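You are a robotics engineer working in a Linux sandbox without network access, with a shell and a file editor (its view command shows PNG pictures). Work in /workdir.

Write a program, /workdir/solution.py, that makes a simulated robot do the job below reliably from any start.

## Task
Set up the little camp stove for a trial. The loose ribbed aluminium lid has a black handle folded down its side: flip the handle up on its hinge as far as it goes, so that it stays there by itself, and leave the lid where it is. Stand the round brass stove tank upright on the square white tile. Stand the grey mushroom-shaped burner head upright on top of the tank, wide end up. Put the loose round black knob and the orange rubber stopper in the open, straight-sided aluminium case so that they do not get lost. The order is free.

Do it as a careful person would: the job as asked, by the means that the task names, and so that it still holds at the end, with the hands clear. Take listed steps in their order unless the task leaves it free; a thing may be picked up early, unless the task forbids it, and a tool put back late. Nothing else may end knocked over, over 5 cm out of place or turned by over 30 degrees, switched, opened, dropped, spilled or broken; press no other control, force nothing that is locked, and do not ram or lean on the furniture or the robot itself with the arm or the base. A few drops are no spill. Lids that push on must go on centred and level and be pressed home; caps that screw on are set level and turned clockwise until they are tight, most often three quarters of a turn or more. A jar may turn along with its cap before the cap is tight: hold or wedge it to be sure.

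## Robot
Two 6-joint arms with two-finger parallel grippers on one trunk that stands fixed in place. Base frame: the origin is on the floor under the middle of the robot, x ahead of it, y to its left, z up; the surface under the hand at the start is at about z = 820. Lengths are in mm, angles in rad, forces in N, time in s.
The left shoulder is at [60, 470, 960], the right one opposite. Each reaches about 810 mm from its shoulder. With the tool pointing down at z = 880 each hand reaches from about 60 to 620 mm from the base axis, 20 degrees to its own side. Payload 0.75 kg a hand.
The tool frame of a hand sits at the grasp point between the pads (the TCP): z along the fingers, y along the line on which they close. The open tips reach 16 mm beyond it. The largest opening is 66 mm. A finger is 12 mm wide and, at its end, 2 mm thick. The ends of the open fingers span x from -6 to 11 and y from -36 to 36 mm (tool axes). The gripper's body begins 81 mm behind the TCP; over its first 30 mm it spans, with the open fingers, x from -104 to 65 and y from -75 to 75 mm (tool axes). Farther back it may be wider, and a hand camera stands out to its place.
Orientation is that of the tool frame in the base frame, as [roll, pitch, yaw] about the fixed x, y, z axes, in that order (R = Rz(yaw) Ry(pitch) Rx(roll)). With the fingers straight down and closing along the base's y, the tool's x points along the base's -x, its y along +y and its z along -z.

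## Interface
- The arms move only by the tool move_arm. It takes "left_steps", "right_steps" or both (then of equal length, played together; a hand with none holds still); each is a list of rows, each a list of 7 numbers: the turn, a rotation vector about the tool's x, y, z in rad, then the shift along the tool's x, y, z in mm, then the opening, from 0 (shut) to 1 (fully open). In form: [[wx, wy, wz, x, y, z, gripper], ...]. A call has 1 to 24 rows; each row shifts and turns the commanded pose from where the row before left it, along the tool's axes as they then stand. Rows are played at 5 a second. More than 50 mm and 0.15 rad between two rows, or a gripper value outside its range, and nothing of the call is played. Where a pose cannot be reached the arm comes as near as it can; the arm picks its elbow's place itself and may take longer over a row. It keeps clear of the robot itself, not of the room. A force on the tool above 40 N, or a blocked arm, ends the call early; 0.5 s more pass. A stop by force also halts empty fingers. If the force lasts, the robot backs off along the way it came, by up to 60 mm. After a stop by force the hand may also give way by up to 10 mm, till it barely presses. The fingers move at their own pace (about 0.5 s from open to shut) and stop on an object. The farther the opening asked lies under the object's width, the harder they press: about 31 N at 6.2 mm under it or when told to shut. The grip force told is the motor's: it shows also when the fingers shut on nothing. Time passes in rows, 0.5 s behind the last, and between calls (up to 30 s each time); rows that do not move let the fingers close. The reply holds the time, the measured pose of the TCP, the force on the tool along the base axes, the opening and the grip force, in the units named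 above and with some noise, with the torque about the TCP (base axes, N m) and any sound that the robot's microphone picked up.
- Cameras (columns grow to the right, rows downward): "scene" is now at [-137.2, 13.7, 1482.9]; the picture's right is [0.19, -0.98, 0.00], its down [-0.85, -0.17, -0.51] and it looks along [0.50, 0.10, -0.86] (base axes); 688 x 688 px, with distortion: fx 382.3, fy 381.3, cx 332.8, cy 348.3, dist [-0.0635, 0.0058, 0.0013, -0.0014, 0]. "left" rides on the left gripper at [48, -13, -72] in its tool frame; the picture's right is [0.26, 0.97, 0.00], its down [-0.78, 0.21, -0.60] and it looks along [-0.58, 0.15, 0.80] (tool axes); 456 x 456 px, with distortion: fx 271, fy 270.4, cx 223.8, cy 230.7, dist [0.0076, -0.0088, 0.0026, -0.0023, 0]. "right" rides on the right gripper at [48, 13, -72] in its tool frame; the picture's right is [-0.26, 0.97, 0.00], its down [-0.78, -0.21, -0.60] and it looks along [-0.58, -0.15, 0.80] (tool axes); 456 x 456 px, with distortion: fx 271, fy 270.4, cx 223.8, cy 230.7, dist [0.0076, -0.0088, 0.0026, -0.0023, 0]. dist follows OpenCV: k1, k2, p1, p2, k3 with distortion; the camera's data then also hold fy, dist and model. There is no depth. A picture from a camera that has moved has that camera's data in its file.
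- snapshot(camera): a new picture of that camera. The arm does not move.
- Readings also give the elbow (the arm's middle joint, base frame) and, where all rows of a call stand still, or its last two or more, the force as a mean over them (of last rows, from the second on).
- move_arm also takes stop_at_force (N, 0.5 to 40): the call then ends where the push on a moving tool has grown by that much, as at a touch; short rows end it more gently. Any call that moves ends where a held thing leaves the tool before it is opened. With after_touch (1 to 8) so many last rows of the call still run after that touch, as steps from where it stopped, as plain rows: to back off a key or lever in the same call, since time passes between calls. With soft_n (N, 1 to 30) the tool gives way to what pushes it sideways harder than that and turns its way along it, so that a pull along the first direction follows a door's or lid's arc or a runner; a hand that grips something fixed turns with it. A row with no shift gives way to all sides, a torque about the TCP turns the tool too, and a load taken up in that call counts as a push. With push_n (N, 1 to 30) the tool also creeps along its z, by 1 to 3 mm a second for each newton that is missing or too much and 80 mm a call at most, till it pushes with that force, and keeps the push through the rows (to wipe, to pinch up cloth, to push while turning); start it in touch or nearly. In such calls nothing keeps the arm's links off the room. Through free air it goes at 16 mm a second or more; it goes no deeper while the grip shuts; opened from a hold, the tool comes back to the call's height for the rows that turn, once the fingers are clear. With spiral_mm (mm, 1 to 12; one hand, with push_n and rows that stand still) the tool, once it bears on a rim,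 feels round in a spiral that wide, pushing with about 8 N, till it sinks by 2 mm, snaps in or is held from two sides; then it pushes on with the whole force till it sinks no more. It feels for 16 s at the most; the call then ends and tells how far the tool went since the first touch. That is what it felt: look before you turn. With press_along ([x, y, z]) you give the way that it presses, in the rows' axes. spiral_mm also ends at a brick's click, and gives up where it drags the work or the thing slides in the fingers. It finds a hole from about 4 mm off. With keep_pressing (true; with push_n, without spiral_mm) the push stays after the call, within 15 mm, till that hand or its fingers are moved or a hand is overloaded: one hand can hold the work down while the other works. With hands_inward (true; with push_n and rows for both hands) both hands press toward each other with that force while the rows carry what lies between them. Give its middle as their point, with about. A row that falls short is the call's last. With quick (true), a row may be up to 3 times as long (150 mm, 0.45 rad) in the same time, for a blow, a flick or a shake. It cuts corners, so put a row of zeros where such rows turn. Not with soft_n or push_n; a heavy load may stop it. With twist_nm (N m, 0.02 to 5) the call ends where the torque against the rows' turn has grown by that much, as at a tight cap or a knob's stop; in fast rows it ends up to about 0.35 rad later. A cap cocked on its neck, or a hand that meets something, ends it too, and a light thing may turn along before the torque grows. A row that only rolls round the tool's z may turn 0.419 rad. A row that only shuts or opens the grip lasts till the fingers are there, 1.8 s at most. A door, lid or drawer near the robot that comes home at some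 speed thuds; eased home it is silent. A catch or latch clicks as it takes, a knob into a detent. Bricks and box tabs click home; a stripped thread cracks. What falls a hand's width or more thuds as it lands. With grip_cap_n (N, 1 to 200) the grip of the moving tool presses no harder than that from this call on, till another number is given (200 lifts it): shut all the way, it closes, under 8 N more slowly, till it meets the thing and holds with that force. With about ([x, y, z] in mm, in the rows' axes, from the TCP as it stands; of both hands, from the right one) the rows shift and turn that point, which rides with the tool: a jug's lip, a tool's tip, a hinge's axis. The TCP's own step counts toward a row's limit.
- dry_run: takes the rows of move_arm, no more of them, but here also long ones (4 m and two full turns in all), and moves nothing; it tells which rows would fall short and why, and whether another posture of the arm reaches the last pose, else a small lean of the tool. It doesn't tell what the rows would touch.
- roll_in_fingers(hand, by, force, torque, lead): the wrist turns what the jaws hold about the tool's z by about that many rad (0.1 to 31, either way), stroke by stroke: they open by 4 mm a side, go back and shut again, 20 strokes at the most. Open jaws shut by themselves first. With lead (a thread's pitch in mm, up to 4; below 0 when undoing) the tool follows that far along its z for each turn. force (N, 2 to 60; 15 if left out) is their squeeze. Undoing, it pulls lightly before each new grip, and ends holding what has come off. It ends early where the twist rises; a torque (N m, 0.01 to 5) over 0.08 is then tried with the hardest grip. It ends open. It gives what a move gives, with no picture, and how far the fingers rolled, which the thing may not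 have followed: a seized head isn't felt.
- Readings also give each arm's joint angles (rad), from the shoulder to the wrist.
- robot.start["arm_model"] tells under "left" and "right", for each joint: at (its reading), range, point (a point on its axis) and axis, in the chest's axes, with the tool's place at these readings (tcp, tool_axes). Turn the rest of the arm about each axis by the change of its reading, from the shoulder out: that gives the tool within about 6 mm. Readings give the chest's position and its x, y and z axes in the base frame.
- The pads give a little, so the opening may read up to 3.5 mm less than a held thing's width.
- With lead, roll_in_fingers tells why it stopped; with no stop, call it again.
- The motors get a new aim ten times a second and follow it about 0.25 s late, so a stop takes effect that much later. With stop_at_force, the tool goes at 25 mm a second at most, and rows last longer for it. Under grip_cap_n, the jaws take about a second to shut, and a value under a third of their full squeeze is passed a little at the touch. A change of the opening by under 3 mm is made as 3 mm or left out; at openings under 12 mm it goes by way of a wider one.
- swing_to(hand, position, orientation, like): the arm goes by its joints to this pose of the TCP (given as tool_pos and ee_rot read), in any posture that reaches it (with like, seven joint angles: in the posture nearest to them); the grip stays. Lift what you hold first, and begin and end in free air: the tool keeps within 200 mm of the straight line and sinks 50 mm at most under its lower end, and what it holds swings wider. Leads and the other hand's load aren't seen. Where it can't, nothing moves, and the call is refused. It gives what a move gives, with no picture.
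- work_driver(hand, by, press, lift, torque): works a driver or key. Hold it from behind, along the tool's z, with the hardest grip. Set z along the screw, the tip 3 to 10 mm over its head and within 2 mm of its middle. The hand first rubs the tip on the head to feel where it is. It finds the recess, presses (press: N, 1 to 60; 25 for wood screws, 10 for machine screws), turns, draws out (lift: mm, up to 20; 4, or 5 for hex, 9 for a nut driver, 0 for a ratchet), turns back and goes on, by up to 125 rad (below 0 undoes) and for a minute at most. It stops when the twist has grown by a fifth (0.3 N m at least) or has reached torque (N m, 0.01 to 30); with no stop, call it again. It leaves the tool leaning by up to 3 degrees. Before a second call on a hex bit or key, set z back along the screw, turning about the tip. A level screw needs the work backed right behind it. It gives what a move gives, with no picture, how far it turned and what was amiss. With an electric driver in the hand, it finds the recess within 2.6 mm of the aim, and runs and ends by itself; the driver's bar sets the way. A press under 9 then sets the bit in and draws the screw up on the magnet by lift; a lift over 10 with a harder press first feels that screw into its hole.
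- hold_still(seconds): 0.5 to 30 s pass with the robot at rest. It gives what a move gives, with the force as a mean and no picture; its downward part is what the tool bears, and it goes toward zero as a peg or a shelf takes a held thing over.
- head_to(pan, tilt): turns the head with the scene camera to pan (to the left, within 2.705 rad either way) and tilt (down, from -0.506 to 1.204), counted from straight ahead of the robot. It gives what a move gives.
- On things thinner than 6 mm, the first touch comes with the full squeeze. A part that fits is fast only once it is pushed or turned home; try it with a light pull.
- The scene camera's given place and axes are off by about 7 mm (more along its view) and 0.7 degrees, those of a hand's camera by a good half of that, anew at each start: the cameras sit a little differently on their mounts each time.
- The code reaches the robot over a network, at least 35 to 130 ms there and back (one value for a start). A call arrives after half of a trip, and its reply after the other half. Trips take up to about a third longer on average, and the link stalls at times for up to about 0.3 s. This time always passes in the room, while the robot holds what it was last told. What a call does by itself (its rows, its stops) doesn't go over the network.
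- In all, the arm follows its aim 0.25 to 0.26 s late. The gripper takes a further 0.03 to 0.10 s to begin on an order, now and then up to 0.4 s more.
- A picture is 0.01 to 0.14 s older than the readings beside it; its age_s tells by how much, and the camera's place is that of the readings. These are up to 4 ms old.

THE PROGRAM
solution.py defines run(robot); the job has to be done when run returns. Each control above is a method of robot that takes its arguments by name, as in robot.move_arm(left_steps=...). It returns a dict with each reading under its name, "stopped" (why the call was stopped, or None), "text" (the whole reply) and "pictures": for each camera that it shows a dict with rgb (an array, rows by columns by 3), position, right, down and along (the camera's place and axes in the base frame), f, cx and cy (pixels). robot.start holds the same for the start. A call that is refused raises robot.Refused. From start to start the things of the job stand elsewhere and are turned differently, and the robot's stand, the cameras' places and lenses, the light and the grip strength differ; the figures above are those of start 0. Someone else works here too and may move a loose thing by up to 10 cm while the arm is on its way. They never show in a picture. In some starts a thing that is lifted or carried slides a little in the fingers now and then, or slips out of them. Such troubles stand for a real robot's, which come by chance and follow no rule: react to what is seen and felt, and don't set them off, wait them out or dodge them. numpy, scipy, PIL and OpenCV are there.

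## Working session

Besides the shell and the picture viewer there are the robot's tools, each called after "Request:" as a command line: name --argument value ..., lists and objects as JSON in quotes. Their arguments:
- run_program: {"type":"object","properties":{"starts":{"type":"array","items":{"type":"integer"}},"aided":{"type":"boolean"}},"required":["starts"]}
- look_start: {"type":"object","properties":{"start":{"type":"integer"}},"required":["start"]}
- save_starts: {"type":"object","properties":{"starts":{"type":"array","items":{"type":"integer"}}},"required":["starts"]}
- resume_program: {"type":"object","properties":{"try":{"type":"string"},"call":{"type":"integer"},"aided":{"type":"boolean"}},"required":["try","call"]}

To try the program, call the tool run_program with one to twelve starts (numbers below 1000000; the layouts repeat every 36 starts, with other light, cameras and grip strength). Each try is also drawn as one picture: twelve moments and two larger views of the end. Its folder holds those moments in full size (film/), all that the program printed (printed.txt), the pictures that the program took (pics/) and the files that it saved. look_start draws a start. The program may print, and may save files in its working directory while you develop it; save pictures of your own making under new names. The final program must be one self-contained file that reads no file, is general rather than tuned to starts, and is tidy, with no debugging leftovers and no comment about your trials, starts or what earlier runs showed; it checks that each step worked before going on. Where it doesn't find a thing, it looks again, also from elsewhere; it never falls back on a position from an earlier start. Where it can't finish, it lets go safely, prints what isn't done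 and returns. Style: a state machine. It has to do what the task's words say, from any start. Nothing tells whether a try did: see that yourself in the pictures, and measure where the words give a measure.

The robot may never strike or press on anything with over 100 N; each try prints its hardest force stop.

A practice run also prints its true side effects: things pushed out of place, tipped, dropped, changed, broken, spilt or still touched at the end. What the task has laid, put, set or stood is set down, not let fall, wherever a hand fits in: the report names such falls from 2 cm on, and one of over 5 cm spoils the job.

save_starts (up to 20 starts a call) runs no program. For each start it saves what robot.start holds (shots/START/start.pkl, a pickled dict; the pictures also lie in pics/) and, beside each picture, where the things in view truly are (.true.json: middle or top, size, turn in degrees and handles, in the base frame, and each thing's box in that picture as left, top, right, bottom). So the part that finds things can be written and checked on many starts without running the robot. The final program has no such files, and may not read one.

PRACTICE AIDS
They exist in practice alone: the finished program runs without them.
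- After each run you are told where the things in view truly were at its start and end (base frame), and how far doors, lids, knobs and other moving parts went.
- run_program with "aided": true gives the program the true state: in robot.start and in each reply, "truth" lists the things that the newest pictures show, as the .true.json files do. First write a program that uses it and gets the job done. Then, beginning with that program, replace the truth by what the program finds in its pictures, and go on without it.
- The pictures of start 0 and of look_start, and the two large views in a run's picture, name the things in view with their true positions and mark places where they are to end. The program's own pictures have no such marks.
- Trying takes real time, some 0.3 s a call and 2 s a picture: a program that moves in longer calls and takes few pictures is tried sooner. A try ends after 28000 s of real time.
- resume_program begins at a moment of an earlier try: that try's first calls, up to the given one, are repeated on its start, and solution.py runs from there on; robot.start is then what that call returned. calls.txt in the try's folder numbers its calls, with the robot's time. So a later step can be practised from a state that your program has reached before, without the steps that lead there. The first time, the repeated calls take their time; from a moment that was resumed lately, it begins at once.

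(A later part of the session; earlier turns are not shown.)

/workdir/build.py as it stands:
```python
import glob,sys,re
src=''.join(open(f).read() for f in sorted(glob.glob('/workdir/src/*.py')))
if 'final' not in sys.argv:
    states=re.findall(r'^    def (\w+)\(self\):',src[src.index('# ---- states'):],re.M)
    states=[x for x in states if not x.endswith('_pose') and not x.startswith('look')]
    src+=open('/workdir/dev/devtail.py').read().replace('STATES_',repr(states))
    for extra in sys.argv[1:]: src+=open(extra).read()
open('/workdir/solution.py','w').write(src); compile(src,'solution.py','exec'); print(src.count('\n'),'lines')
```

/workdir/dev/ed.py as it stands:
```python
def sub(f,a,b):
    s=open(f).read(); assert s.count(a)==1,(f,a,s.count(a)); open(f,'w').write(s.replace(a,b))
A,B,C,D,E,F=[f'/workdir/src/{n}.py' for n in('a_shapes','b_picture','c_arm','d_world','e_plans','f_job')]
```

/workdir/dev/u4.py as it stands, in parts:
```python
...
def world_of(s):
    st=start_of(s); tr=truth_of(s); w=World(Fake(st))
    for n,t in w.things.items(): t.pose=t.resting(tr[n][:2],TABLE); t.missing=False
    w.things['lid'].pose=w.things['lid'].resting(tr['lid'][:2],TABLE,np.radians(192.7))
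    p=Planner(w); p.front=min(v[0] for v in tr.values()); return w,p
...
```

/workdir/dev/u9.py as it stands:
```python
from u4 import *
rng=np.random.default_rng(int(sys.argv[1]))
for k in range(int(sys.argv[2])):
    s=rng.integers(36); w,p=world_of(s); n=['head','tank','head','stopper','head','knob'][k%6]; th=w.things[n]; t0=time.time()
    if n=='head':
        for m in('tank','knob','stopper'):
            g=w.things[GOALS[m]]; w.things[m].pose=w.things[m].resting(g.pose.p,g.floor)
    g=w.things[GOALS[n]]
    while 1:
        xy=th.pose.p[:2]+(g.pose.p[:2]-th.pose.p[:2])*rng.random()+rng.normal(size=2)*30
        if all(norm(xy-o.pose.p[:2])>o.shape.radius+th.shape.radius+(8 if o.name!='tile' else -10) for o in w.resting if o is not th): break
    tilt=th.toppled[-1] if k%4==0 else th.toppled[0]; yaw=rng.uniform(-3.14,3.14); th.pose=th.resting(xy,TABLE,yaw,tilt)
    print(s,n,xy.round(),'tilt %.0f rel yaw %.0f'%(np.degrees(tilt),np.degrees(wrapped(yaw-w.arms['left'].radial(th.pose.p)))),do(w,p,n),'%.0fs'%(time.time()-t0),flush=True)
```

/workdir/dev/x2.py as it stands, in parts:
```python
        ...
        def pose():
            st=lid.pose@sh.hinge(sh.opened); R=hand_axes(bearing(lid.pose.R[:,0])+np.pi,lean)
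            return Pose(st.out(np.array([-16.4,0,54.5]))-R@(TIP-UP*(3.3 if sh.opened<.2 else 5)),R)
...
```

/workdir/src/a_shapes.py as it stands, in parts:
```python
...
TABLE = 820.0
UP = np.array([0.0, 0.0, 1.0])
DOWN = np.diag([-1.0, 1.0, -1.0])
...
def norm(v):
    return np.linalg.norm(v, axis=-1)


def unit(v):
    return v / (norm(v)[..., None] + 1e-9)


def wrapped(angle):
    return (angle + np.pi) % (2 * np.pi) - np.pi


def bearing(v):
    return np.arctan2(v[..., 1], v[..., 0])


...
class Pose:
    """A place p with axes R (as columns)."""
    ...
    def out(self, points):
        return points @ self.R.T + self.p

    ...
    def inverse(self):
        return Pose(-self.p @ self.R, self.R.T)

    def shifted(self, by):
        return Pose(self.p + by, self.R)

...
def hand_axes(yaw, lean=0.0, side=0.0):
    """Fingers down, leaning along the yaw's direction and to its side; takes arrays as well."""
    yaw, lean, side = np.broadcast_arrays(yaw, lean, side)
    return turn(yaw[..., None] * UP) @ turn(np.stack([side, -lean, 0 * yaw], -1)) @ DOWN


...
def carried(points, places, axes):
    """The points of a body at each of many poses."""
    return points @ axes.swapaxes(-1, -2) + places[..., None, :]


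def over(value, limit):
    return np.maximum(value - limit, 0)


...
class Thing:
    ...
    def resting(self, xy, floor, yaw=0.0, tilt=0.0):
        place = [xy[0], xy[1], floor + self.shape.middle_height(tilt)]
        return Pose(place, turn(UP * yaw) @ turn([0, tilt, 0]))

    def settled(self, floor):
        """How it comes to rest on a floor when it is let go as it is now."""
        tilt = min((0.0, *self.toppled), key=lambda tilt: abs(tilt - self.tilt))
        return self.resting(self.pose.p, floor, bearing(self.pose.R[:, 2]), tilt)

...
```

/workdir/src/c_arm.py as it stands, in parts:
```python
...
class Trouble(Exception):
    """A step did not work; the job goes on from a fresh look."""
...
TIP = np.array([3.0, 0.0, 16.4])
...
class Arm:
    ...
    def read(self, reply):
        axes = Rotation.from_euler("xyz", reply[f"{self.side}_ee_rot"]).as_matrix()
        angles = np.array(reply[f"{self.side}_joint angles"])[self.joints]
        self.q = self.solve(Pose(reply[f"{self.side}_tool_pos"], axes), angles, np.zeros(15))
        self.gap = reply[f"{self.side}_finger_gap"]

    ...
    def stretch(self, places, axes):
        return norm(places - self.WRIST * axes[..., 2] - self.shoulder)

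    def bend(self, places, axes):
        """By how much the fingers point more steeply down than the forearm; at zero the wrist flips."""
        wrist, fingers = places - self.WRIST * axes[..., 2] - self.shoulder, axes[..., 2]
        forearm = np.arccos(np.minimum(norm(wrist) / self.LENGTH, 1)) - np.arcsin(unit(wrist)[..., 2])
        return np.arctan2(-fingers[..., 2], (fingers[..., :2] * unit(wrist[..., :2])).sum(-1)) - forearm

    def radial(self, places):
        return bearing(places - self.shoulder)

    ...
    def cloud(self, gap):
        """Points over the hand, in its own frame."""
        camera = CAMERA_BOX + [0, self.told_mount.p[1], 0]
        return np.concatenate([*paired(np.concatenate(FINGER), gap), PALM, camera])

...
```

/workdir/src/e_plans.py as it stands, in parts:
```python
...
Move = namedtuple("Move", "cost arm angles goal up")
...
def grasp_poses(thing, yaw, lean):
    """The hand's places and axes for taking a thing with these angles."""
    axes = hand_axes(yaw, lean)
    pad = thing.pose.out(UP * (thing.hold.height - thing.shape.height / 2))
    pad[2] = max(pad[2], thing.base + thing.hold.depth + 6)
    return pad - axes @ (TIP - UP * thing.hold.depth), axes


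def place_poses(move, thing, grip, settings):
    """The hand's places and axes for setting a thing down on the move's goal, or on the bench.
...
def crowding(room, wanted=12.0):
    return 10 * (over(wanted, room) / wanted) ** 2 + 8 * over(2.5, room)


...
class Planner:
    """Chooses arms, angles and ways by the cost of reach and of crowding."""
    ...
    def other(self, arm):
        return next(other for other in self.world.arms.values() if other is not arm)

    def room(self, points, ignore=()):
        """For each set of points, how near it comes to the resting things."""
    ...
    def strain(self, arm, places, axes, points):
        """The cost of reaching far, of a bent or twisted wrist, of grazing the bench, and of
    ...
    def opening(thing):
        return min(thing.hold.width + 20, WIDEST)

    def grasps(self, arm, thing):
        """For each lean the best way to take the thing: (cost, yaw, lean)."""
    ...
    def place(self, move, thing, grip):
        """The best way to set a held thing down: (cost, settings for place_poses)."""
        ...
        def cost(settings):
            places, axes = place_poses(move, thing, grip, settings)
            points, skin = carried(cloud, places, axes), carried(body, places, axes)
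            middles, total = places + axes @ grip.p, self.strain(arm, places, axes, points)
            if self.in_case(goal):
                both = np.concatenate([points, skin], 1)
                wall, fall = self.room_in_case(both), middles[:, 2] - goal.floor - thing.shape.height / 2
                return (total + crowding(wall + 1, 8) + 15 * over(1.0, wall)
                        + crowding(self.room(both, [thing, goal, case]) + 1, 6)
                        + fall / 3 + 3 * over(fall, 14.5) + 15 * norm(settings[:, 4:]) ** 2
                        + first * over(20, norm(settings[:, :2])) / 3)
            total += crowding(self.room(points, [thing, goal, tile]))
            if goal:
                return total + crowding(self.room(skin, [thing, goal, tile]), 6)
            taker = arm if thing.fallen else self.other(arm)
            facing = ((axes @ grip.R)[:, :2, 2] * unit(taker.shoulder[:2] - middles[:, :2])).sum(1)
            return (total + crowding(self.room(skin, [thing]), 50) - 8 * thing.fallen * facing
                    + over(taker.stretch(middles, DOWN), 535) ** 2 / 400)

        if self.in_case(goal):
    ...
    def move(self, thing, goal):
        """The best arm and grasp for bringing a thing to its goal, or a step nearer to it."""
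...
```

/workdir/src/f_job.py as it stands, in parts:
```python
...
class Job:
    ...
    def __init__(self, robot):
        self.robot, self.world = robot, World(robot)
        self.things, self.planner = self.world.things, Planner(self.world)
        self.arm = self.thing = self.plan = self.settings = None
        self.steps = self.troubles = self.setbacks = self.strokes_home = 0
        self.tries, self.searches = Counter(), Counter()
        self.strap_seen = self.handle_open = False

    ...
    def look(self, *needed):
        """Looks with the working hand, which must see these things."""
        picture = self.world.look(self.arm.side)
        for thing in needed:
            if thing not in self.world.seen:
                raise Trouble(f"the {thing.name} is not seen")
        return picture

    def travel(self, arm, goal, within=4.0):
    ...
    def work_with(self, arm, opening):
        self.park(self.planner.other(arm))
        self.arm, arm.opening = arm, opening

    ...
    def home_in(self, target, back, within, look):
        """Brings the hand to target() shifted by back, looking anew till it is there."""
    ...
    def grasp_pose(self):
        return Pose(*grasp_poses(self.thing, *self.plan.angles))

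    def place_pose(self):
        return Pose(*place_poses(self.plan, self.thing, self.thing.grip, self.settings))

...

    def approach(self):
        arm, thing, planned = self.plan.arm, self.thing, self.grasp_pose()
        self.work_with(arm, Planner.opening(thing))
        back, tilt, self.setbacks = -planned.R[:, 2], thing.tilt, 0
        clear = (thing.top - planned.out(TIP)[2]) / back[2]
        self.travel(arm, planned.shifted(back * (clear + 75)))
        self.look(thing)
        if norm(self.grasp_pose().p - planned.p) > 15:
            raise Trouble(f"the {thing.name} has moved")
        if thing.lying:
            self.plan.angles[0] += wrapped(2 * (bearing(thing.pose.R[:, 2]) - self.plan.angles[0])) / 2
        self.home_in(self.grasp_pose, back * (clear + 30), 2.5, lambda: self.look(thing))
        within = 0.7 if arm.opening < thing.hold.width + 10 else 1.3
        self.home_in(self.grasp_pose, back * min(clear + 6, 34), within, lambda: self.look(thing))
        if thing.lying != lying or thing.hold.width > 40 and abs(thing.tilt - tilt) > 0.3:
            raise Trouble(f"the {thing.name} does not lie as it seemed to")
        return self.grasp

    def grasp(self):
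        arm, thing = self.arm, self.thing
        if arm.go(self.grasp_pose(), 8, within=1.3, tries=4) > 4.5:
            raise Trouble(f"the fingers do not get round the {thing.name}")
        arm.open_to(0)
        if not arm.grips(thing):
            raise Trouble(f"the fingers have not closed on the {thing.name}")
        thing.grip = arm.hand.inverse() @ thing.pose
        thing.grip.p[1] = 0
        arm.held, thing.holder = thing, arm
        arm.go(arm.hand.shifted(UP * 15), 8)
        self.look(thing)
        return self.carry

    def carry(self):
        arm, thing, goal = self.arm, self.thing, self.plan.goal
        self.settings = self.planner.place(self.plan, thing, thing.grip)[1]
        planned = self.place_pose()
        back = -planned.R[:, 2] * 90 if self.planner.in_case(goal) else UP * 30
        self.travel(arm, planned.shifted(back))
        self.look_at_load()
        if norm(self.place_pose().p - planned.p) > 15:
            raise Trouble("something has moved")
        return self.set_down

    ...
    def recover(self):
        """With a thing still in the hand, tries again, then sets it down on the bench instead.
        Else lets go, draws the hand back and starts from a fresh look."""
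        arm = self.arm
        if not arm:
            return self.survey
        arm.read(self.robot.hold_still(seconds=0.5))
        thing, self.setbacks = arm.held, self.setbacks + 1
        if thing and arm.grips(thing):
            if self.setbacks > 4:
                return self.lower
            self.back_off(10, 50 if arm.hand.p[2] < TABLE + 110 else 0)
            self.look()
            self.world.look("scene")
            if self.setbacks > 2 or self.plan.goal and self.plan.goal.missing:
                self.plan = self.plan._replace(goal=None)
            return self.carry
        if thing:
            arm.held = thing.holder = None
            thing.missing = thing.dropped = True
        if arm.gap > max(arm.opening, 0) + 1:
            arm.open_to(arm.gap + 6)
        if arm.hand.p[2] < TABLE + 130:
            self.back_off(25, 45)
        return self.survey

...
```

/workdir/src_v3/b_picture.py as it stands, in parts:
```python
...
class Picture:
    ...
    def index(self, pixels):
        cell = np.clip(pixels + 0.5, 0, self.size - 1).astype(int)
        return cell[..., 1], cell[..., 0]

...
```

```bash
cd /workdir && PYTHONPATH=dev python3 - <<'E'
from ed import *
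s=open(F).read()
i=s.index('    def approach(self):'); j=s.index('    def grasp(self):')
s=s[:i]+'''    def approach(self):
        arm, thing, planned = self.plan.arm, self.thing, self.grasp_pose()
        self.work_with(arm, Planner.opening(thing))
        back, self.stance, self.setbacks = -planned.R[:, 2], thing.pose.R[2], 0
        clear = (thing.top - planned.out(TIP)[2]) / back[2]
        self.travel(arm, planned.shifted(back * (clear + 75)))
        self.look_at_thing()
        if norm(self.grasp_pose().p - planned.p) > 15:
            raise Trouble(f"the {thing.name} has moved")
        if thing.lying:
            self.plan.angles[0] += wrapped(2 * (bearing(thing.pose.R[:, 2]) - self.plan.angles[0])) / 2
        self.home_in(self.grasp_pose, back * (clear + 30), 2.5, self.look_at_thing)
        within = 0.7 if arm.opening < thing.hold.width + 10 else 1.3
        self.home_in(self.grasp_pose, back * min(clear + 6, 34), within, self.look_at_thing)
        return self.grasp

    def look_at_thing(self):
        self.look(self.thing)
        if norm(self.thing.pose.R[2] - self.stance) > 0.3:
            raise Trouble(f"the {self.thing.name} does not lie as it seemed to")

'''+s[j:]
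open(F,'w').write(s)
sub(F,"self.arm = self.thing = self.plan = self.settings = None\n","self.arm = self.thing = self.plan = self.settings = None\n        self.stance = UP  # the thing's own direction that pointed up before it was taken\n")
sub(F,'''        self.settings = self.planner.place(self.plan, thing, thing.grip)[1]
        planned = self.place_pose()
''','''        cost, self.settings = self.planner.place(self.plan, thing, thing.grip)
        if cost > 1.5 * Planner.LIMIT:
            raise Trouble(f"there is no way to set the {thing.name} down there")
        planned = self.place_pose()
''')
sub(F,"self.plan = self.plan._replace(goal=None)\n            return self.carry","self.plan = self.plan._replace(goal=None, up=self.stance)\n            return self.carry")
E
sed -i 's/th.toppled\[-1\] if k%4==0/th.toppled[-1] if k%4==0 or k%12==1/' dev/u9.py
export OMP_NUM_THREADS=1; cd dev; (python3 u4.py 0 18 > ../tmp/u4a.txt &  python3 u4.py 18 36 > ../tmp/u4b.txt; wait); cat ../tmp/u4a.txt ../tmp/u4b.txt | cut -c1-230; grep -h "cost\|plan " ../runs/016_*/log.txt | awk '{print $2}' | sort -n | tail -5
```

```text
 0 | ta L1/0 l15 | kn R31/0 l0 >0 L21/21 l0 (c o13 f16 t14 w1.6) | st L18/17 l15 (c o27 f16 t20 w3.8 m7) | he L0/0 l0 | R18 3,-0.1 R4 3,-0.3 19s
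 1 | ta L2/1 l30 | kn R27/27 l15 (c o16 f18 t9 w1.7) | st L10/8 l45 (c o22 f13 t6 w4.2 m7) | he L1/1 l0 | R18 3,-0.1 R4 3,-0.3 12s
 2 | ta L1/1 l0 | kn L27/24 l45 (c o7 f17 t15 w2.5) | st L10/9 l-15 (c o27 f14 t13 w4.3 m6) | he L1/1 l0 | R18 3,-0.1 R4 3,-0.3 11s
 3 | ta L1/0 l15 | kn L29/26 l45 (c o5 f17 t21 w2.1) | st L21/1 l15 (k o2 f0 t1 w7.3 m0) | he L0/0 l0 | R18 3,-0.1 R4 3,-0.3 13s
 4 | ta L0/0 l0 | kn L21/17 l30 (c o5 f15 t17 w1.8) | st L14/14 l0 (c o28 f14 t21 w2.5 m5) | he L0/0 l0 | R18 3,-0.1 R4 3,-0.3 21s
 5 | ta L3/1 l30 | kn R31/31 l15 (c o12 f19 t6 w2.4) | st L11/11 l0 (c o23 f14 t22 w4.5 m6) | he L0/0 l0 | R18 3,-0.1 R4 3,-0.3 14s
 6 | ta L10/4 l60 | kn R39/4 l0 >0 L20/19 l30 (c o12 f16 t5 w1.7) | st R20/19 l30 (c o28 f14 t19 w2.5 m10) | he L1/1 l0 | R18 3,-0.1 R4 3,-0.3 20s
 7 | ta L1/1 l0 | kn L24/20 l30 (c o3 f15 t13 w1.8) | st L17/17 l0 (c o29 f14 t21 w1.8 m4) | he L1/1 l0 | R18 3,-0.1 R4 3,-0.3 18s
 8 | ta L0/0 l0 | kn L21/19 l30 (c o8 f15 t13 w1.5) | st L11/11 l-15 (c o26 f12 t15 w2.9 m5) | he L0/0 l0 | R18 3,-0.1 R4 3,-0.3 12s
 9 | ta L1/0 l15 | kn R18/18 l0 (c o8 f15 t8 w1.7) | st L11/11 l0 (c o25 f14 t19 w3.8 m6) | he L0/0 l0 | R18 3,-0.1 R4 3,-0.3 18s
10 | ta L0/0 l0 | kn R28/0 l0 >0 L19/19 l0 (c o10 f16 t11 w1.6) | st L14/13 l-15 (c o30 f8 t14 w1.9 m8) | he L0/0 l0 | R18 3,-0.1 R4 3,-0.3 16s
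11 | ta L5/2 l45 | kn R36/3 l-15 >0 L21/21 l0 (c o13 f16 t13 w1.9) | st L23/2 l15 (k o1 f2 t7 w6.1 m1) | he L0/0 l0 | R18 3,-0.1 R4 3,-0.3 17s
12 | ta L0/0 l0 | kn L27/26 l30 (c o13 f16 t13 w1.5) | st L21/0 l0 >0 R14/14 l0 (c o25 f15 t22 w3.3 m7) | he L0/0 l0 | R18 3,-0.1 R4 3,-0.3 20s
13 | ta L6/2 l45 | kn R47/6 l15 >0 L26/26 l0 (c o11 f17 t12 w2.1) | st L23/2 l30 (k o0 f0 t1 w6.0 m0) | he L0/0 l0 | R18 3,-0.1 R4 3,-0.3 21s
14 | ta L0/0 l0 | kn L20/18 l30 (c o7 f14 t14 w1.4) | st L11/11 l0 (c o26 f14 t20 w3.7 m6) | he L0/0 l0 | R18 3,-0.1 R4 3,-0.3 11s
15 | ta L2/1 l15 | kn L29/21 l60 (c o13 f16 t20 w1.7) | st R12/11 l30 (c o25 f14 t12 w3.7 m7) | he L1/1 l0 | R18 3,-0.1 R4 3,-0.3 14s
16 | ta L2/1 l30 | kn R29/1 l0 >0 L17/16 l0 (c o3 f15 t1 w1.9) | st L15/15 l0 (c o27 f14 t24 w2.6 m5) | he L1/1 l0 | R18 3,-0.1 R4 3,-0.3 17s
17 | ta L0/0 l0 | kn L24/22 l45 (c o12 f16 t12 w1.5) | st L23/3 l15 (k o1 f2 t9 w6.0 m0) | he L0/0 l0 | R18 3,-0.1 R4 3,-0.3 13s
18 | ta L3/1 l30 | kn L42/36 l60 (c o21 f20 t12 w1.5) | st R14/13 l30 (c o23 f14 t11 w3.5 m8) | he L0/0 l0 | R18 3,-0.1 R4 3,-0.3 14s
19 | ta L0/0 l0 | kn L20/19 l30 (c o8 f15 t13 w1.5) | st L10/10 l0 (c o25 f14 t20 w3.8 m7) | he L0/0 l0 | R18 3,-0.1 R4 3,-0.3 16s
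20 | ta L0/0 l0 | kn L24/20 l30 (c o3 f15 t12 w1.9) | st L15/15 l0 (c o28 f14 t21 w2.7 m5) | he L0/0 l0 | R18 3,-0.1 R4 3,-0.3 9s
21 | ta L1/1 l15 | kn R26/0 l0 >0 L17/17 l15 (c o7 f15 t0 w1.8) | st R17/16 l15 (c o27 f14 t19 w3.0 m6) | he L1/1 l0 | R18 3,-0.1 R4 3,-0.3 16s
22 | ta L0/0 l0 | kn L19/18 l30 (c o7 f15 t9 w1.5) | st L14/14 l0 (c o24 f15 t21 w3.8 m4) | he L0/0 l0 | R18 3,-0.1 R4 3,-0.3 22s
23 | ta L3/1 l30 | kn R24/24 l0 (c o7 f16 t8 w1.7) | st L12/12 l0 (c o24 f14 t23 w4.3 m6) | he L0/0 l0 | R18 3,-0.1 R4 3,-0.3 16s
24 | ta L0/0 l0 | kn R35/1 l0 >0 L25/25 l15 (c o12 f18 t15 w2.5) | st L10/10 l-15 (c o25 f14 t10 w4.5 m6) | he L0/0 l0 | R18 3,-0.1 R4 3,-0.3 16s
25 | ta L3/1 l30 | kn R34/3 l0 >0 L22/22 l15 (c o13 f15 t15 w1.5) | st L22/2 l15 (k o2 f2 t9 w6.5 m0) | he L0/0 l0 | R18 3,-0.1 R4 3,-0.3 20s
26 | ta L1/0 l15 | kn R25/25 l15 (c o15 f18 t7 w2.0) | st L12/12 l0 (c o17 f14 t16 w4.1 m5) | he L0/0 l0 | R18 3,-0.1 R4 3,-0.3 12s
27 | ta L1/0 l15 | kn L30/26 l60 (c o15 f18 t20 w1.5) | st L22/22 l-15 (c o7 f18 t14 w4.3 m2) | he L0/0 l0 | R18 3,-0.1 R4 3,-0.3 17s
28 | ta L2/1 l30 | kn L30/24 l60 (c o17 f17 t16 w1.6) | st L9/9 l15 (c o21 f13 t13 w4.4 m6) | he L0/0 l0 | R18 3,-0.1 R4 3,-0.3 11s
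29 | ta L1/0 l15 | kn L26/21 l45 (c o5 f15 t18 w1.5) | st R21/20 l30 (c o28 f14 t19 w2.5 m6) | he L0/0 l0 | R18 3,-0.1 R4 3,-0.3 11s
30 | ta L0/0 l0 | kn L25/22 l45 (c o8 f16 t20 w2.0) | st L14/14 l15 (c o25 f14 t24 w3.5 m5) | he L0/0 l0 | R18 3,-0.1 R4 3,-0.3 10s
31 | ta L1/0 l15 | kn R29/0 l0 >0 L20/19 l15 (c o11 f15 t13 w1.7) | st L15/14 l-15 (c o26 f12 t13 w3.2 m6) | he L0/0 l0 | R18 3,-0.1 R4 3,-0.3 16s
32 | ta L1/0 l15 | kn L27/22 l60 (c o12 f16 t20 w1.8) | st R15/15 l15 (c o27 f14 t22 w3.1 m13) | he L0/0 l0 | R18 3,-0.1 R4 3,-0.3 16s
33 | ta L2/1 l15 | kn R29/0 l0 >0 L18/18 l0 (c o5 f16 t3 w1.8) | st L11/11 l-15 (c o29 f13 t12 w2.9 m6) | he L2/2 l0 | R18 3,-0.1 R4 3,-0.3 14s
34 | ta L1/0 l15 | kn L27/24 l45 (c o14 f17 t9 w1.9) | st R12/10 l30 (c o24 f13 t8 w3.8 m7) | he L0/0 l0 | R18 3,-0.1 R4 3,-0.3 12s
35 | ta L2/1 l30 | kn R19/19 l0 (c o9 f15 t10 w1.7) | st L17/17 l-15 (c o28 f14 t18 w2.7 m7) | he L0/0 l0 | R18 3,-0.1 R4 3,-0.3 13s
26.2
26.6
29.8
33.8
34.1
```

```bash
cd /workdir/dev; export OMP_NUM_THREADS=1; (python3 u9.py 1 26 > ../tmp/u9a.txt &  python3 u9.py 2 26 > ../tmp/u9b.txt; wait); cat ../tmp/u9a.txt ../tmp/u9b.txt | cut -c1-200
```

```text
17 head [396. 202.] tilt 180 rel yaw 6  | he L56/3 l80 >84 L23/6 l80 >0 L0/0 l0 9s
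18 tank [299.  15.] tilt 135 rel yaw 152  | ta L49/2 l45 >90 L28/10 l-80 >0 L0/0 l0 18s
2 head [425. 202.] tilt 84 rel yaw 117  | he L39/-8 l-30 >84 L23/9 l60 >0 L1/1 l0 6s
10 stopper [384. 128.] tilt 95 rel yaw -163  | st L10/10 l15 (c o13 f12 t13 w4.3) 2s
15 head [305. 184.] tilt 180 rel yaw 100  | he L56/3 l80 >84 L23/9 l60 >0 L1/1 l0 11s
1 knob [378. -53.] tilt 90 rel yaw 167  | kn R40/0 l15 >90 L34/32 l-15 (c o5 f20 t12 w2.1) 8s
12 head [222. 185.] tilt 84 rel yaw -164  | he L37/-8 l0 >84 L23/9 l60 >0 L0/0 l0 7s
6 tank [368. 138.] tilt 90 rel yaw -0  | ta L41/-4 l0 >90 L38/-7 l0 >90 L38/-7 l0 >90 L38/-7 l0 >90 LOOP 15s
5 head [404. 150.] tilt 180 rel yaw -24  | he L56/3 l80 >84 L23/6 l80 >0 L0/0 l0 8s
3 stopper [325. 133.] tilt 95 rel yaw -80  | st L8/8 l-15 (c o19 f10 t4 w3.6) 2s
32 head [315. 161.] tilt 84 rel yaw 15  | he L40/-5 l0 >84 L37/-8 l0 >84 L23/9 l60 >0 L0/0 l0 13s
18 knob [ 313. -146.] tilt 90 rel yaw 29  | kn R58/2 l-15 >90 L52/51 l0 (c o20 f24 t21 w1.5) 8s
33 head [383. 340.] tilt 180 rel yaw -86  | he L57/4 l80 >84 L37/-8 l0 >84 L23/9 l60 >0 L2/2 l0 11s
8 tank [300. 259.] tilt 135 rel yaw 43  | ta L46/-1 l-30 >90 L24/7 l80 >0 L0/0 l0 11s
0 head [383. 261.] tilt 84 rel yaw 122  | he L37/-8 l0 >84 L36/9 l60 >0 L0/0 l0 6s
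0 stopper [297. 148.] tilt 95 rel yaw 179  | st L9/9 l0 (c o16 f14 t13 w4.9) 2s
7 head [274. 178.] tilt 180 rel yaw -46  | he R56/3 l80 >84 R23/6 l80 >0 L5/2 l45 11s
21 knob [343. -21.] tilt 90 rel yaw 98  | kn L42/33 l-15 (c o5 f19 t18 w2.0) 5s
10 head [310. 177.] tilt 84 rel yaw -73  | he R22/6 l80 >0 L2/1 l30 6s
31 tank [302.  -0.] tilt 90 rel yaw -69  | ta L41/-4 l0 >90 R25/7 l80 >0 L2/0 l15 16s
0 head [316. 250.] tilt 180 rel yaw 23  | he L56/3 l80 >84 L23/6 l80 >0 L0/0 l0 8s
1 stopper [318.  12.] tilt 95 rel yaw -111  | st L9/8 l0 (c o18 f11 t12 w3.7) 2s
3 head [354. 219.] tilt 84 rel yaw -46  | he L39/10 l60 >0 L0/0 l0 5s
4 knob [366.   3.] tilt 90 rel yaw -111  | kn L27/25 l30 (c o7 f17 t12 w1.6) 4s
1 head [367. 212.] tilt 180 rel yaw -133  | he L56/3 l80 >84 L23/6 l80 >0 L1/1 l0 10s
15 tank [320. -28.] tilt 135 rel yaw 49  | ta R47/1 l15 >90 R29/7 l80 >0 L2/1 l30 19s
30 head [253. 210.] tilt 180 rel yaw 89  | he L56/3 l80 >84 L37/-8 l0 >84 L23/9 l60 >0 L0/0 l0 13s
9 tank [247. -56.] tilt 135 rel yaw 43  | ta R48/1 l15 >90 R25/8 l80 >0 L2/1 l30 18s
7 head [284. 186.] tilt 84 rel yaw -170  | he L37/-8 l0 >84 L34/9 l60 >0 L1/1 l0 9s
22 stopper [371.  97.] tilt 95 rel yaw 120  | st L11/9 l-30 (c o14 f10 t7 w3.7) 3s
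22 head [344. 238.] tilt 180 rel yaw -127  | he L56/3 l80 >84 L37/-8 l0 >84 L30/9 l60 >0 L0/0 l0 11s
12 knob [340. -23.] tilt 90 rel yaw -179  | kn L38/29 l45 (c o16 f19 t12 w1.7) 4s
15 head [313. 200.] tilt 84 rel yaw -68  | he L22/5 l-80 >0 L1/1 l0 6s
13 tank [321. 118.] tilt 90 rel yaw 173  | ta L37/-8 l0 >90 L37/-8 l0 >90 L37/-8 l0 >90 L37/-8 l0 >90 LOOP 13s
13 head [273. 180.] tilt 180 rel yaw 55  | he R56/3 l80 >84 R37/-8 l0 >84 R23/9 l60 >0 L7/2 l45 13s
3 stopper [347.  68.] tilt 95 rel yaw 157  | st L22/11 l30 (c o17 f5 t17 w2.3) 2s
3 head [370. 215.] tilt 84 rel yaw -101  | he L23/5 l-80 >0 L0/0 l0 6s
0 knob [ 318. -164.] tilt 90 rel yaw 3  | kn R64/8 l80 >90 L29/28 l0 (c o8 f18 t7 w1.6) 9s
8 head [318. 261.] tilt 180 rel yaw -139  | he L56/3 l80 >84 L23/6 l80 >0 L0/0 l0 8s
1 tank [270. -57.] tilt 135 rel yaw -3  | ta R46/-0 l30 >90 R26/9 l80 >0 L1/1 l0 17s
9 head [427. 134.] tilt 84 rel yaw 140  | he L23/6 l80 >0 L0/0 l0 5s
22 stopper [333. 105.] tilt 95 rel yaw 114  | st L9/9 l0 (c o18 f14 t15 w4.8) 1s
35 head [308. 204.] tilt 180 rel yaw 28  | he L56/3 l80 >84 L23/9 l60 >0 L1/1 l0 12s
32 knob [384. -59.] tilt 90 rel yaw 96  | kn R105/42 l0 (c o12 f21 t17 w2.3) 3s
1 head [262.  97.] tilt 84 rel yaw 138  | he L22/6 l80 >0 L1/1 l0 6s
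34 tank [341.  -8.] tilt 90 rel yaw -82  | ta R29/8 l80 >0 L1/0 l15 6s
21 head [339. 247.] tilt 180 rel yaw -99  | he L56/3 l80 >84 L23/6 l80 >0 L1/1 l15 8s
0 stopper [305.  49.] tilt 95 rel yaw 105  | st L10/9 l0 (c o16 f14 t13 w4.9) 2s
13 head [299. 105.] tilt 84 rel yaw 132  | he L22/6 l80 >0 L0/0 l0 4s
24 knob [388.  27.] tilt 90 rel yaw 60  | kn L37/35 l30 (c o4 f20 t13 w2.0) 4s
29 head [306. 191.] tilt 180 rel yaw -174  | he L56/3 l80 >84 L23/6 l80 >0 L0/0 l0 9s
24 tank [337.  61.] tilt 135 rel yaw -97  | ta L47/-2 l45 >90 L37/-8 l0 >90 L37/-8 l0 >90 L37/-8 l0 >90 LOOP 25s
```

```bash
cd /workdir/dev; export OMP_NUM_THREADS=1; cat > ../tmp/q3.py <<'E'
import sys; sys.path.insert(0,'/workdir/dev')
from u4 import *
for s,xy,yaw in((6,(368,138),0),(13,(321,118),173)):
    w,p=world_of(s); th=w.things['tank']; a=w.arms['left']; th.pose=th.resting(xy,TABLE,a.radial(np.r_[xy,0])+np.radians(yaw),1.571)
    for leg in range(2):
        pl=p.move(th,w.things['tile']); grip=Pose(*grasp_poses(th,*pl.angles)).inverse()@th.pose
        c,se=p.place(pl,th,grip); h=Pose(*place_poses(pl,th,grip,se)); th.pose=h@grip; th.pose=th.settled(TABLE)
        print(s,th.pose.p,np.degrees(wrapped(bearing(th.pose.R[:,2])-a.radial(th.pose.p))),norm((th.pose.p-a.shoulder)[:2]))
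    for arm in w.arms.values():
      for cost,*ang in sorted(p.grasps(arm,th)):
        if abs(ang[1])<0.55: continue
        H=Pose(*grasp_poses(th,*ang)); grip=H.inverse()@th.pose; m=Move(0,arm,ang,None,UP); c,se=p.place(m,th,grip)
        pts=H.out(arm.cloud(66))[None]
        print('  ',arm.side,np.degrees(wrapped(ang[0]-arm.radial(H.p))).round(),ang[1],'cost %.0f place %.0f bend %.2f room %.1f low %.1f'%(cost,c,arm.bend(H.p,H.R),p.room(pts,[th,w.things['tile']])[0],pts[...,2].min()-TABLE))
E
python3 ../tmp/q3.py
```

```text
6 [343.   130.88 850.9 ] 148.96902673401402 441.6936893987905
6 [343.   136.39 850.9 ] 176.20420291873614 437.47228501886065
   left -4.0 0.6 cost 4 place 47 bend 0.19 room 17.4 low 23.2
   left -4.0 0.8 cost 91 place 8 bend -0.15 room 6.3 low 23.2
   left 176.0 -0.8 cost 180 place 8 bend -0.17 room 0.7 low 23.3
   left 176.0 0.6 cost 284 place 1972 bend 1.91 room -15.5 low 23.2
   left 176.0 0.8 cost 459 place 2321 bend 2.23 room -21.4 low 23.2
   left -4.0 -0.8 cost 570 place 2499 bend 2.26 room -32.9 low 23.3
   right 62.0 0.6 cost 317 place 1984 bend 1.46 room -7.7 low 23.2
   right 62.0 0.8 cost 393 place 2321 bend 1.37 room -18.7 low 23.2
   right -117.0 -0.8 cost 577 place 2509 bend 1.36 room -32.9 low 23.3
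   right -118.0 0.6 cost 753 place 46 bend 2.05 room 17.4 low 23.2
   right -118.0 0.8 cost 857 place 8 bend 2.19 room 6.3 low 23.2
   right 61.0 -0.8 cost 891 place 7 bend 2.19 room 0.7 low 23.3
13 [358.95 140.   850.9 ] -179.8038009844135 445.2765718348436
13 [358.95 140.   850.9 ] -179.8038009844135 445.2765718348436
   left 0.0 0.6 cost 4 place 46 bend 0.19 room 50.8 low 23.2
   left 0.0 0.8 cost 87 place 8 bend -0.14 room 53.4 low 23.2
   left -180.0 -0.8 cost 158 place 7 bend -0.16 room 54.6 low 23.3
   left -180.0 0.6 cost 203 place 1972 bend 1.95 room -7.9 low 23.2
   left -180.0 0.8 cost 465 place 2325 bend 2.31 room -18.7 low 23.2
   left 0.0 -0.8 cost 606 place 2499 bend 2.38 room -32.9 low 23.3
   right 69.0 0.6 cost 365 place 1983 bend 1.54 room -1.3 low 23.2
   right 69.0 0.8 cost 515 place 2320 bend 1.48 room -17.9 low 23.2
   right -110.0 -0.8 cost 709 place 2531 bend 1.48 room -32.9 low 23.3
   right -111.0 0.6 cost 747 place 46 bend 1.99 room 50.8 low 23.2
   right -111.0 0.8 cost 831 place 8 bend 2.12 room 53.4 low 23.2
   right 68.0 -0.8 cost 842 place 7 bend 2.12 room 54.6 low 23.3
```

```bash
cd /workdir && PYTHONPATH=dev python3 - <<'E'
from ed import *
sub(E,'''            taker = arm if thing.fallen else self.other(arm)
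            facing = ((axes @ grip.R)[:, :2, 2] * unit(taker.shoulder[:2] - middles[:, :2])).sum(1)
            return (total + crowding(self.room(skin, [thing]), 50) - 8 * thing.fallen * facing
                    + over(taker.stretch(middles, DOWN), 535) ** 2 / 400)
''','''            if thing.fallen and abs(move.up[2]) < 0.5:  # it is to be stood up next, taken from its top end
                axes = hand_axes(bearing(-(axes @ grip.R)[..., 2]), max(self.LEANS))
                points = carried(cloud, middles, axes)
                total += self.strain(arm, middles, axes, points) + crowding(self.room(points, [thing, tile]))
            taker = arm if thing.fallen else self.other(arm)
            return (total + crowding(self.room(skin, [thing]), 50)
                    + over(taker.stretch(middles, DOWN), 535) ** 2 / 400)
''')
E
cd dev; export OMP_NUM_THREADS=1; (python3 u9.py 1 26 > ../tmp/u9a.txt &  python3 u9.py 2 26 > ../tmp/u9b.txt; wait); cat ../tmp/u9a.txt ../tmp/u9b.txt | grep "head\|tank" | cut -c1-200
```

```text
17 head [396. 202.] tilt 180 rel yaw 6  | he L68/15 l80 >84 L23/6 l80 >0 L0/0 l0 10s
18 tank [299.  15.] tilt 135 rel yaw 152  | ta L61/12 l60 >90 L28/11 l80 >0 L0/0 l0 19s
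2 head [425. 202.] tilt 84 rel yaw 117  | he L55/8 l-30 >84 L22/6 l80 >0 L1/1 l0 11s
15 head [305. 184.] tilt 180 rel yaw 100  | he L68/15 l80 >84 L23/9 l60 >0 L1/1 l0 14s
12 head [222. 185.] tilt 84 rel yaw -164  | he L39/9 l60 >0 L0/0 l0 4s
6 tank [368. 138.] tilt 90 rel yaw -0  | ta L55/10 l0 >90 R24/8 l80 >0 L5/2 l45 12s
5 head [404. 150.] tilt 180 rel yaw -24  | he L68/15 l80 >84 L23/6 l80 >0 L0/0 l0 10s
32 head [315. 161.] tilt 84 rel yaw 15  | he L54/9 l0 >84 R22/6 l80 >0 L2/0 l15 14s
33 head [383. 340.] tilt 180 rel yaw -86  | he L72/19 l-80 >84 R22/6 l80 >0 L5/2 l45 12s
8 tank [300. 259.] tilt 135 rel yaw 43  | ta L59/9 l45 >90 L24/7 l80 >0 L0/0 l0 19s
0 head [383. 261.] tilt 84 rel yaw 122  | he L53/8 l0 >84 L22/6 l80 >0 L0/0 l0 20s
7 head [274. 178.] tilt 180 rel yaw -46  | he R68/15 l80 >84 R23/6 l80 >0 L5/2 l45 22s
10 head [310. 177.] tilt 84 rel yaw -73  | he R22/6 l80 >0 L2/1 l30 13s
31 tank [302.  -0.] tilt 90 rel yaw -69  | ta R49/7 l80 >0 L2/0 l15 20s
0 head [316. 250.] tilt 180 rel yaw 23  | he L68/15 l80 >84 L23/6 l80 >0 L0/0 l0 18s
3 head [354. 219.] tilt 84 rel yaw -46  | he L39/10 l60 >0 L0/0 l0 12s
1 head [367. 212.] tilt 180 rel yaw -133  | he L68/15 l80 >84 L23/6 l80 >0 L1/1 l0 17s
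15 tank [320. -28.] tilt 135 rel yaw 49  | ta R59/11 l30 >90 R24/7 l80 >0 L2/1 l30 33s
30 head [253. 210.] tilt 180 rel yaw 89  | he L69/16 l-80 >84 L25/9 l60 >0 L0/0 l0 14s
9 tank [247. -56.] tilt 135 rel yaw 43  | ta R59/9 l45 >90 R24/8 l80 >0 L2/1 l30 22s
7 head [284. 186.] tilt 84 rel yaw -170  | he L42/9 l60 >0 L1/1 l0 5s
22 head [344. 238.] tilt 180 rel yaw -127  | he L68/15 l80 >84 L23/6 l80 >0 L0/0 l0 12s
15 head [313. 200.] tilt 84 rel yaw -68  | he L22/5 l-80 >0 L1/1 l0 7s
13 tank [321. 118.] tilt 90 rel yaw 173  | ta L53/8 l0 >90 L24/8 l80 >0 L0/0 l0 11s
13 head [273. 180.] tilt 180 rel yaw 55  | he L68/15 l80 >84 L23/6 l80 >0 L0/0 l0 11s
3 head [370. 215.] tilt 84 rel yaw -101  | he L23/5 l-80 >0 L0/0 l0 7s
8 head [318. 261.] tilt 180 rel yaw -139  | he L68/15 l80 >84 L23/6 l80 >0 L0/0 l0 12s
1 tank [270. -57.] tilt 135 rel yaw -3  | ta R57/10 l45 >90 R26/9 l80 >0 L1/1 l0 31s
9 head [427. 134.] tilt 84 rel yaw 140  | he L23/6 l80 >0 L0/0 l0 12s
35 head [308. 204.] tilt 180 rel yaw 28  | he L68/15 l80 >84 L23/9 l60 >0 L1/1 l0 21s
1 head [262.  97.] tilt 84 rel yaw 138  | he L22/6 l80 >0 L1/1 l0 13s
34 tank [341.  -8.] tilt 90 rel yaw -82  | ta R29/8 l80 >0 L1/0 l15 15s
21 head [339. 247.] tilt 180 rel yaw -99  | he L68/15 l80 >84 L23/6 l80 >0 L1/1 l15 18s
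13 head [299. 105.] tilt 84 rel yaw 132  | he L22/6 l80 >0 L0/0 l0 12s
29 head [306. 191.] tilt 180 rel yaw -174  | he L68/15 l80 >84 L23/6 l80 >0 L0/0 l0 17s
24 tank [337.  61.] tilt 135 rel yaw -97  | ta L58/10 l45 >90 L25/7 l-80 >0 L0/0 l0 25s
```

```bash
cd /workdir && python3 build.py
```

```text
1745 lines
```

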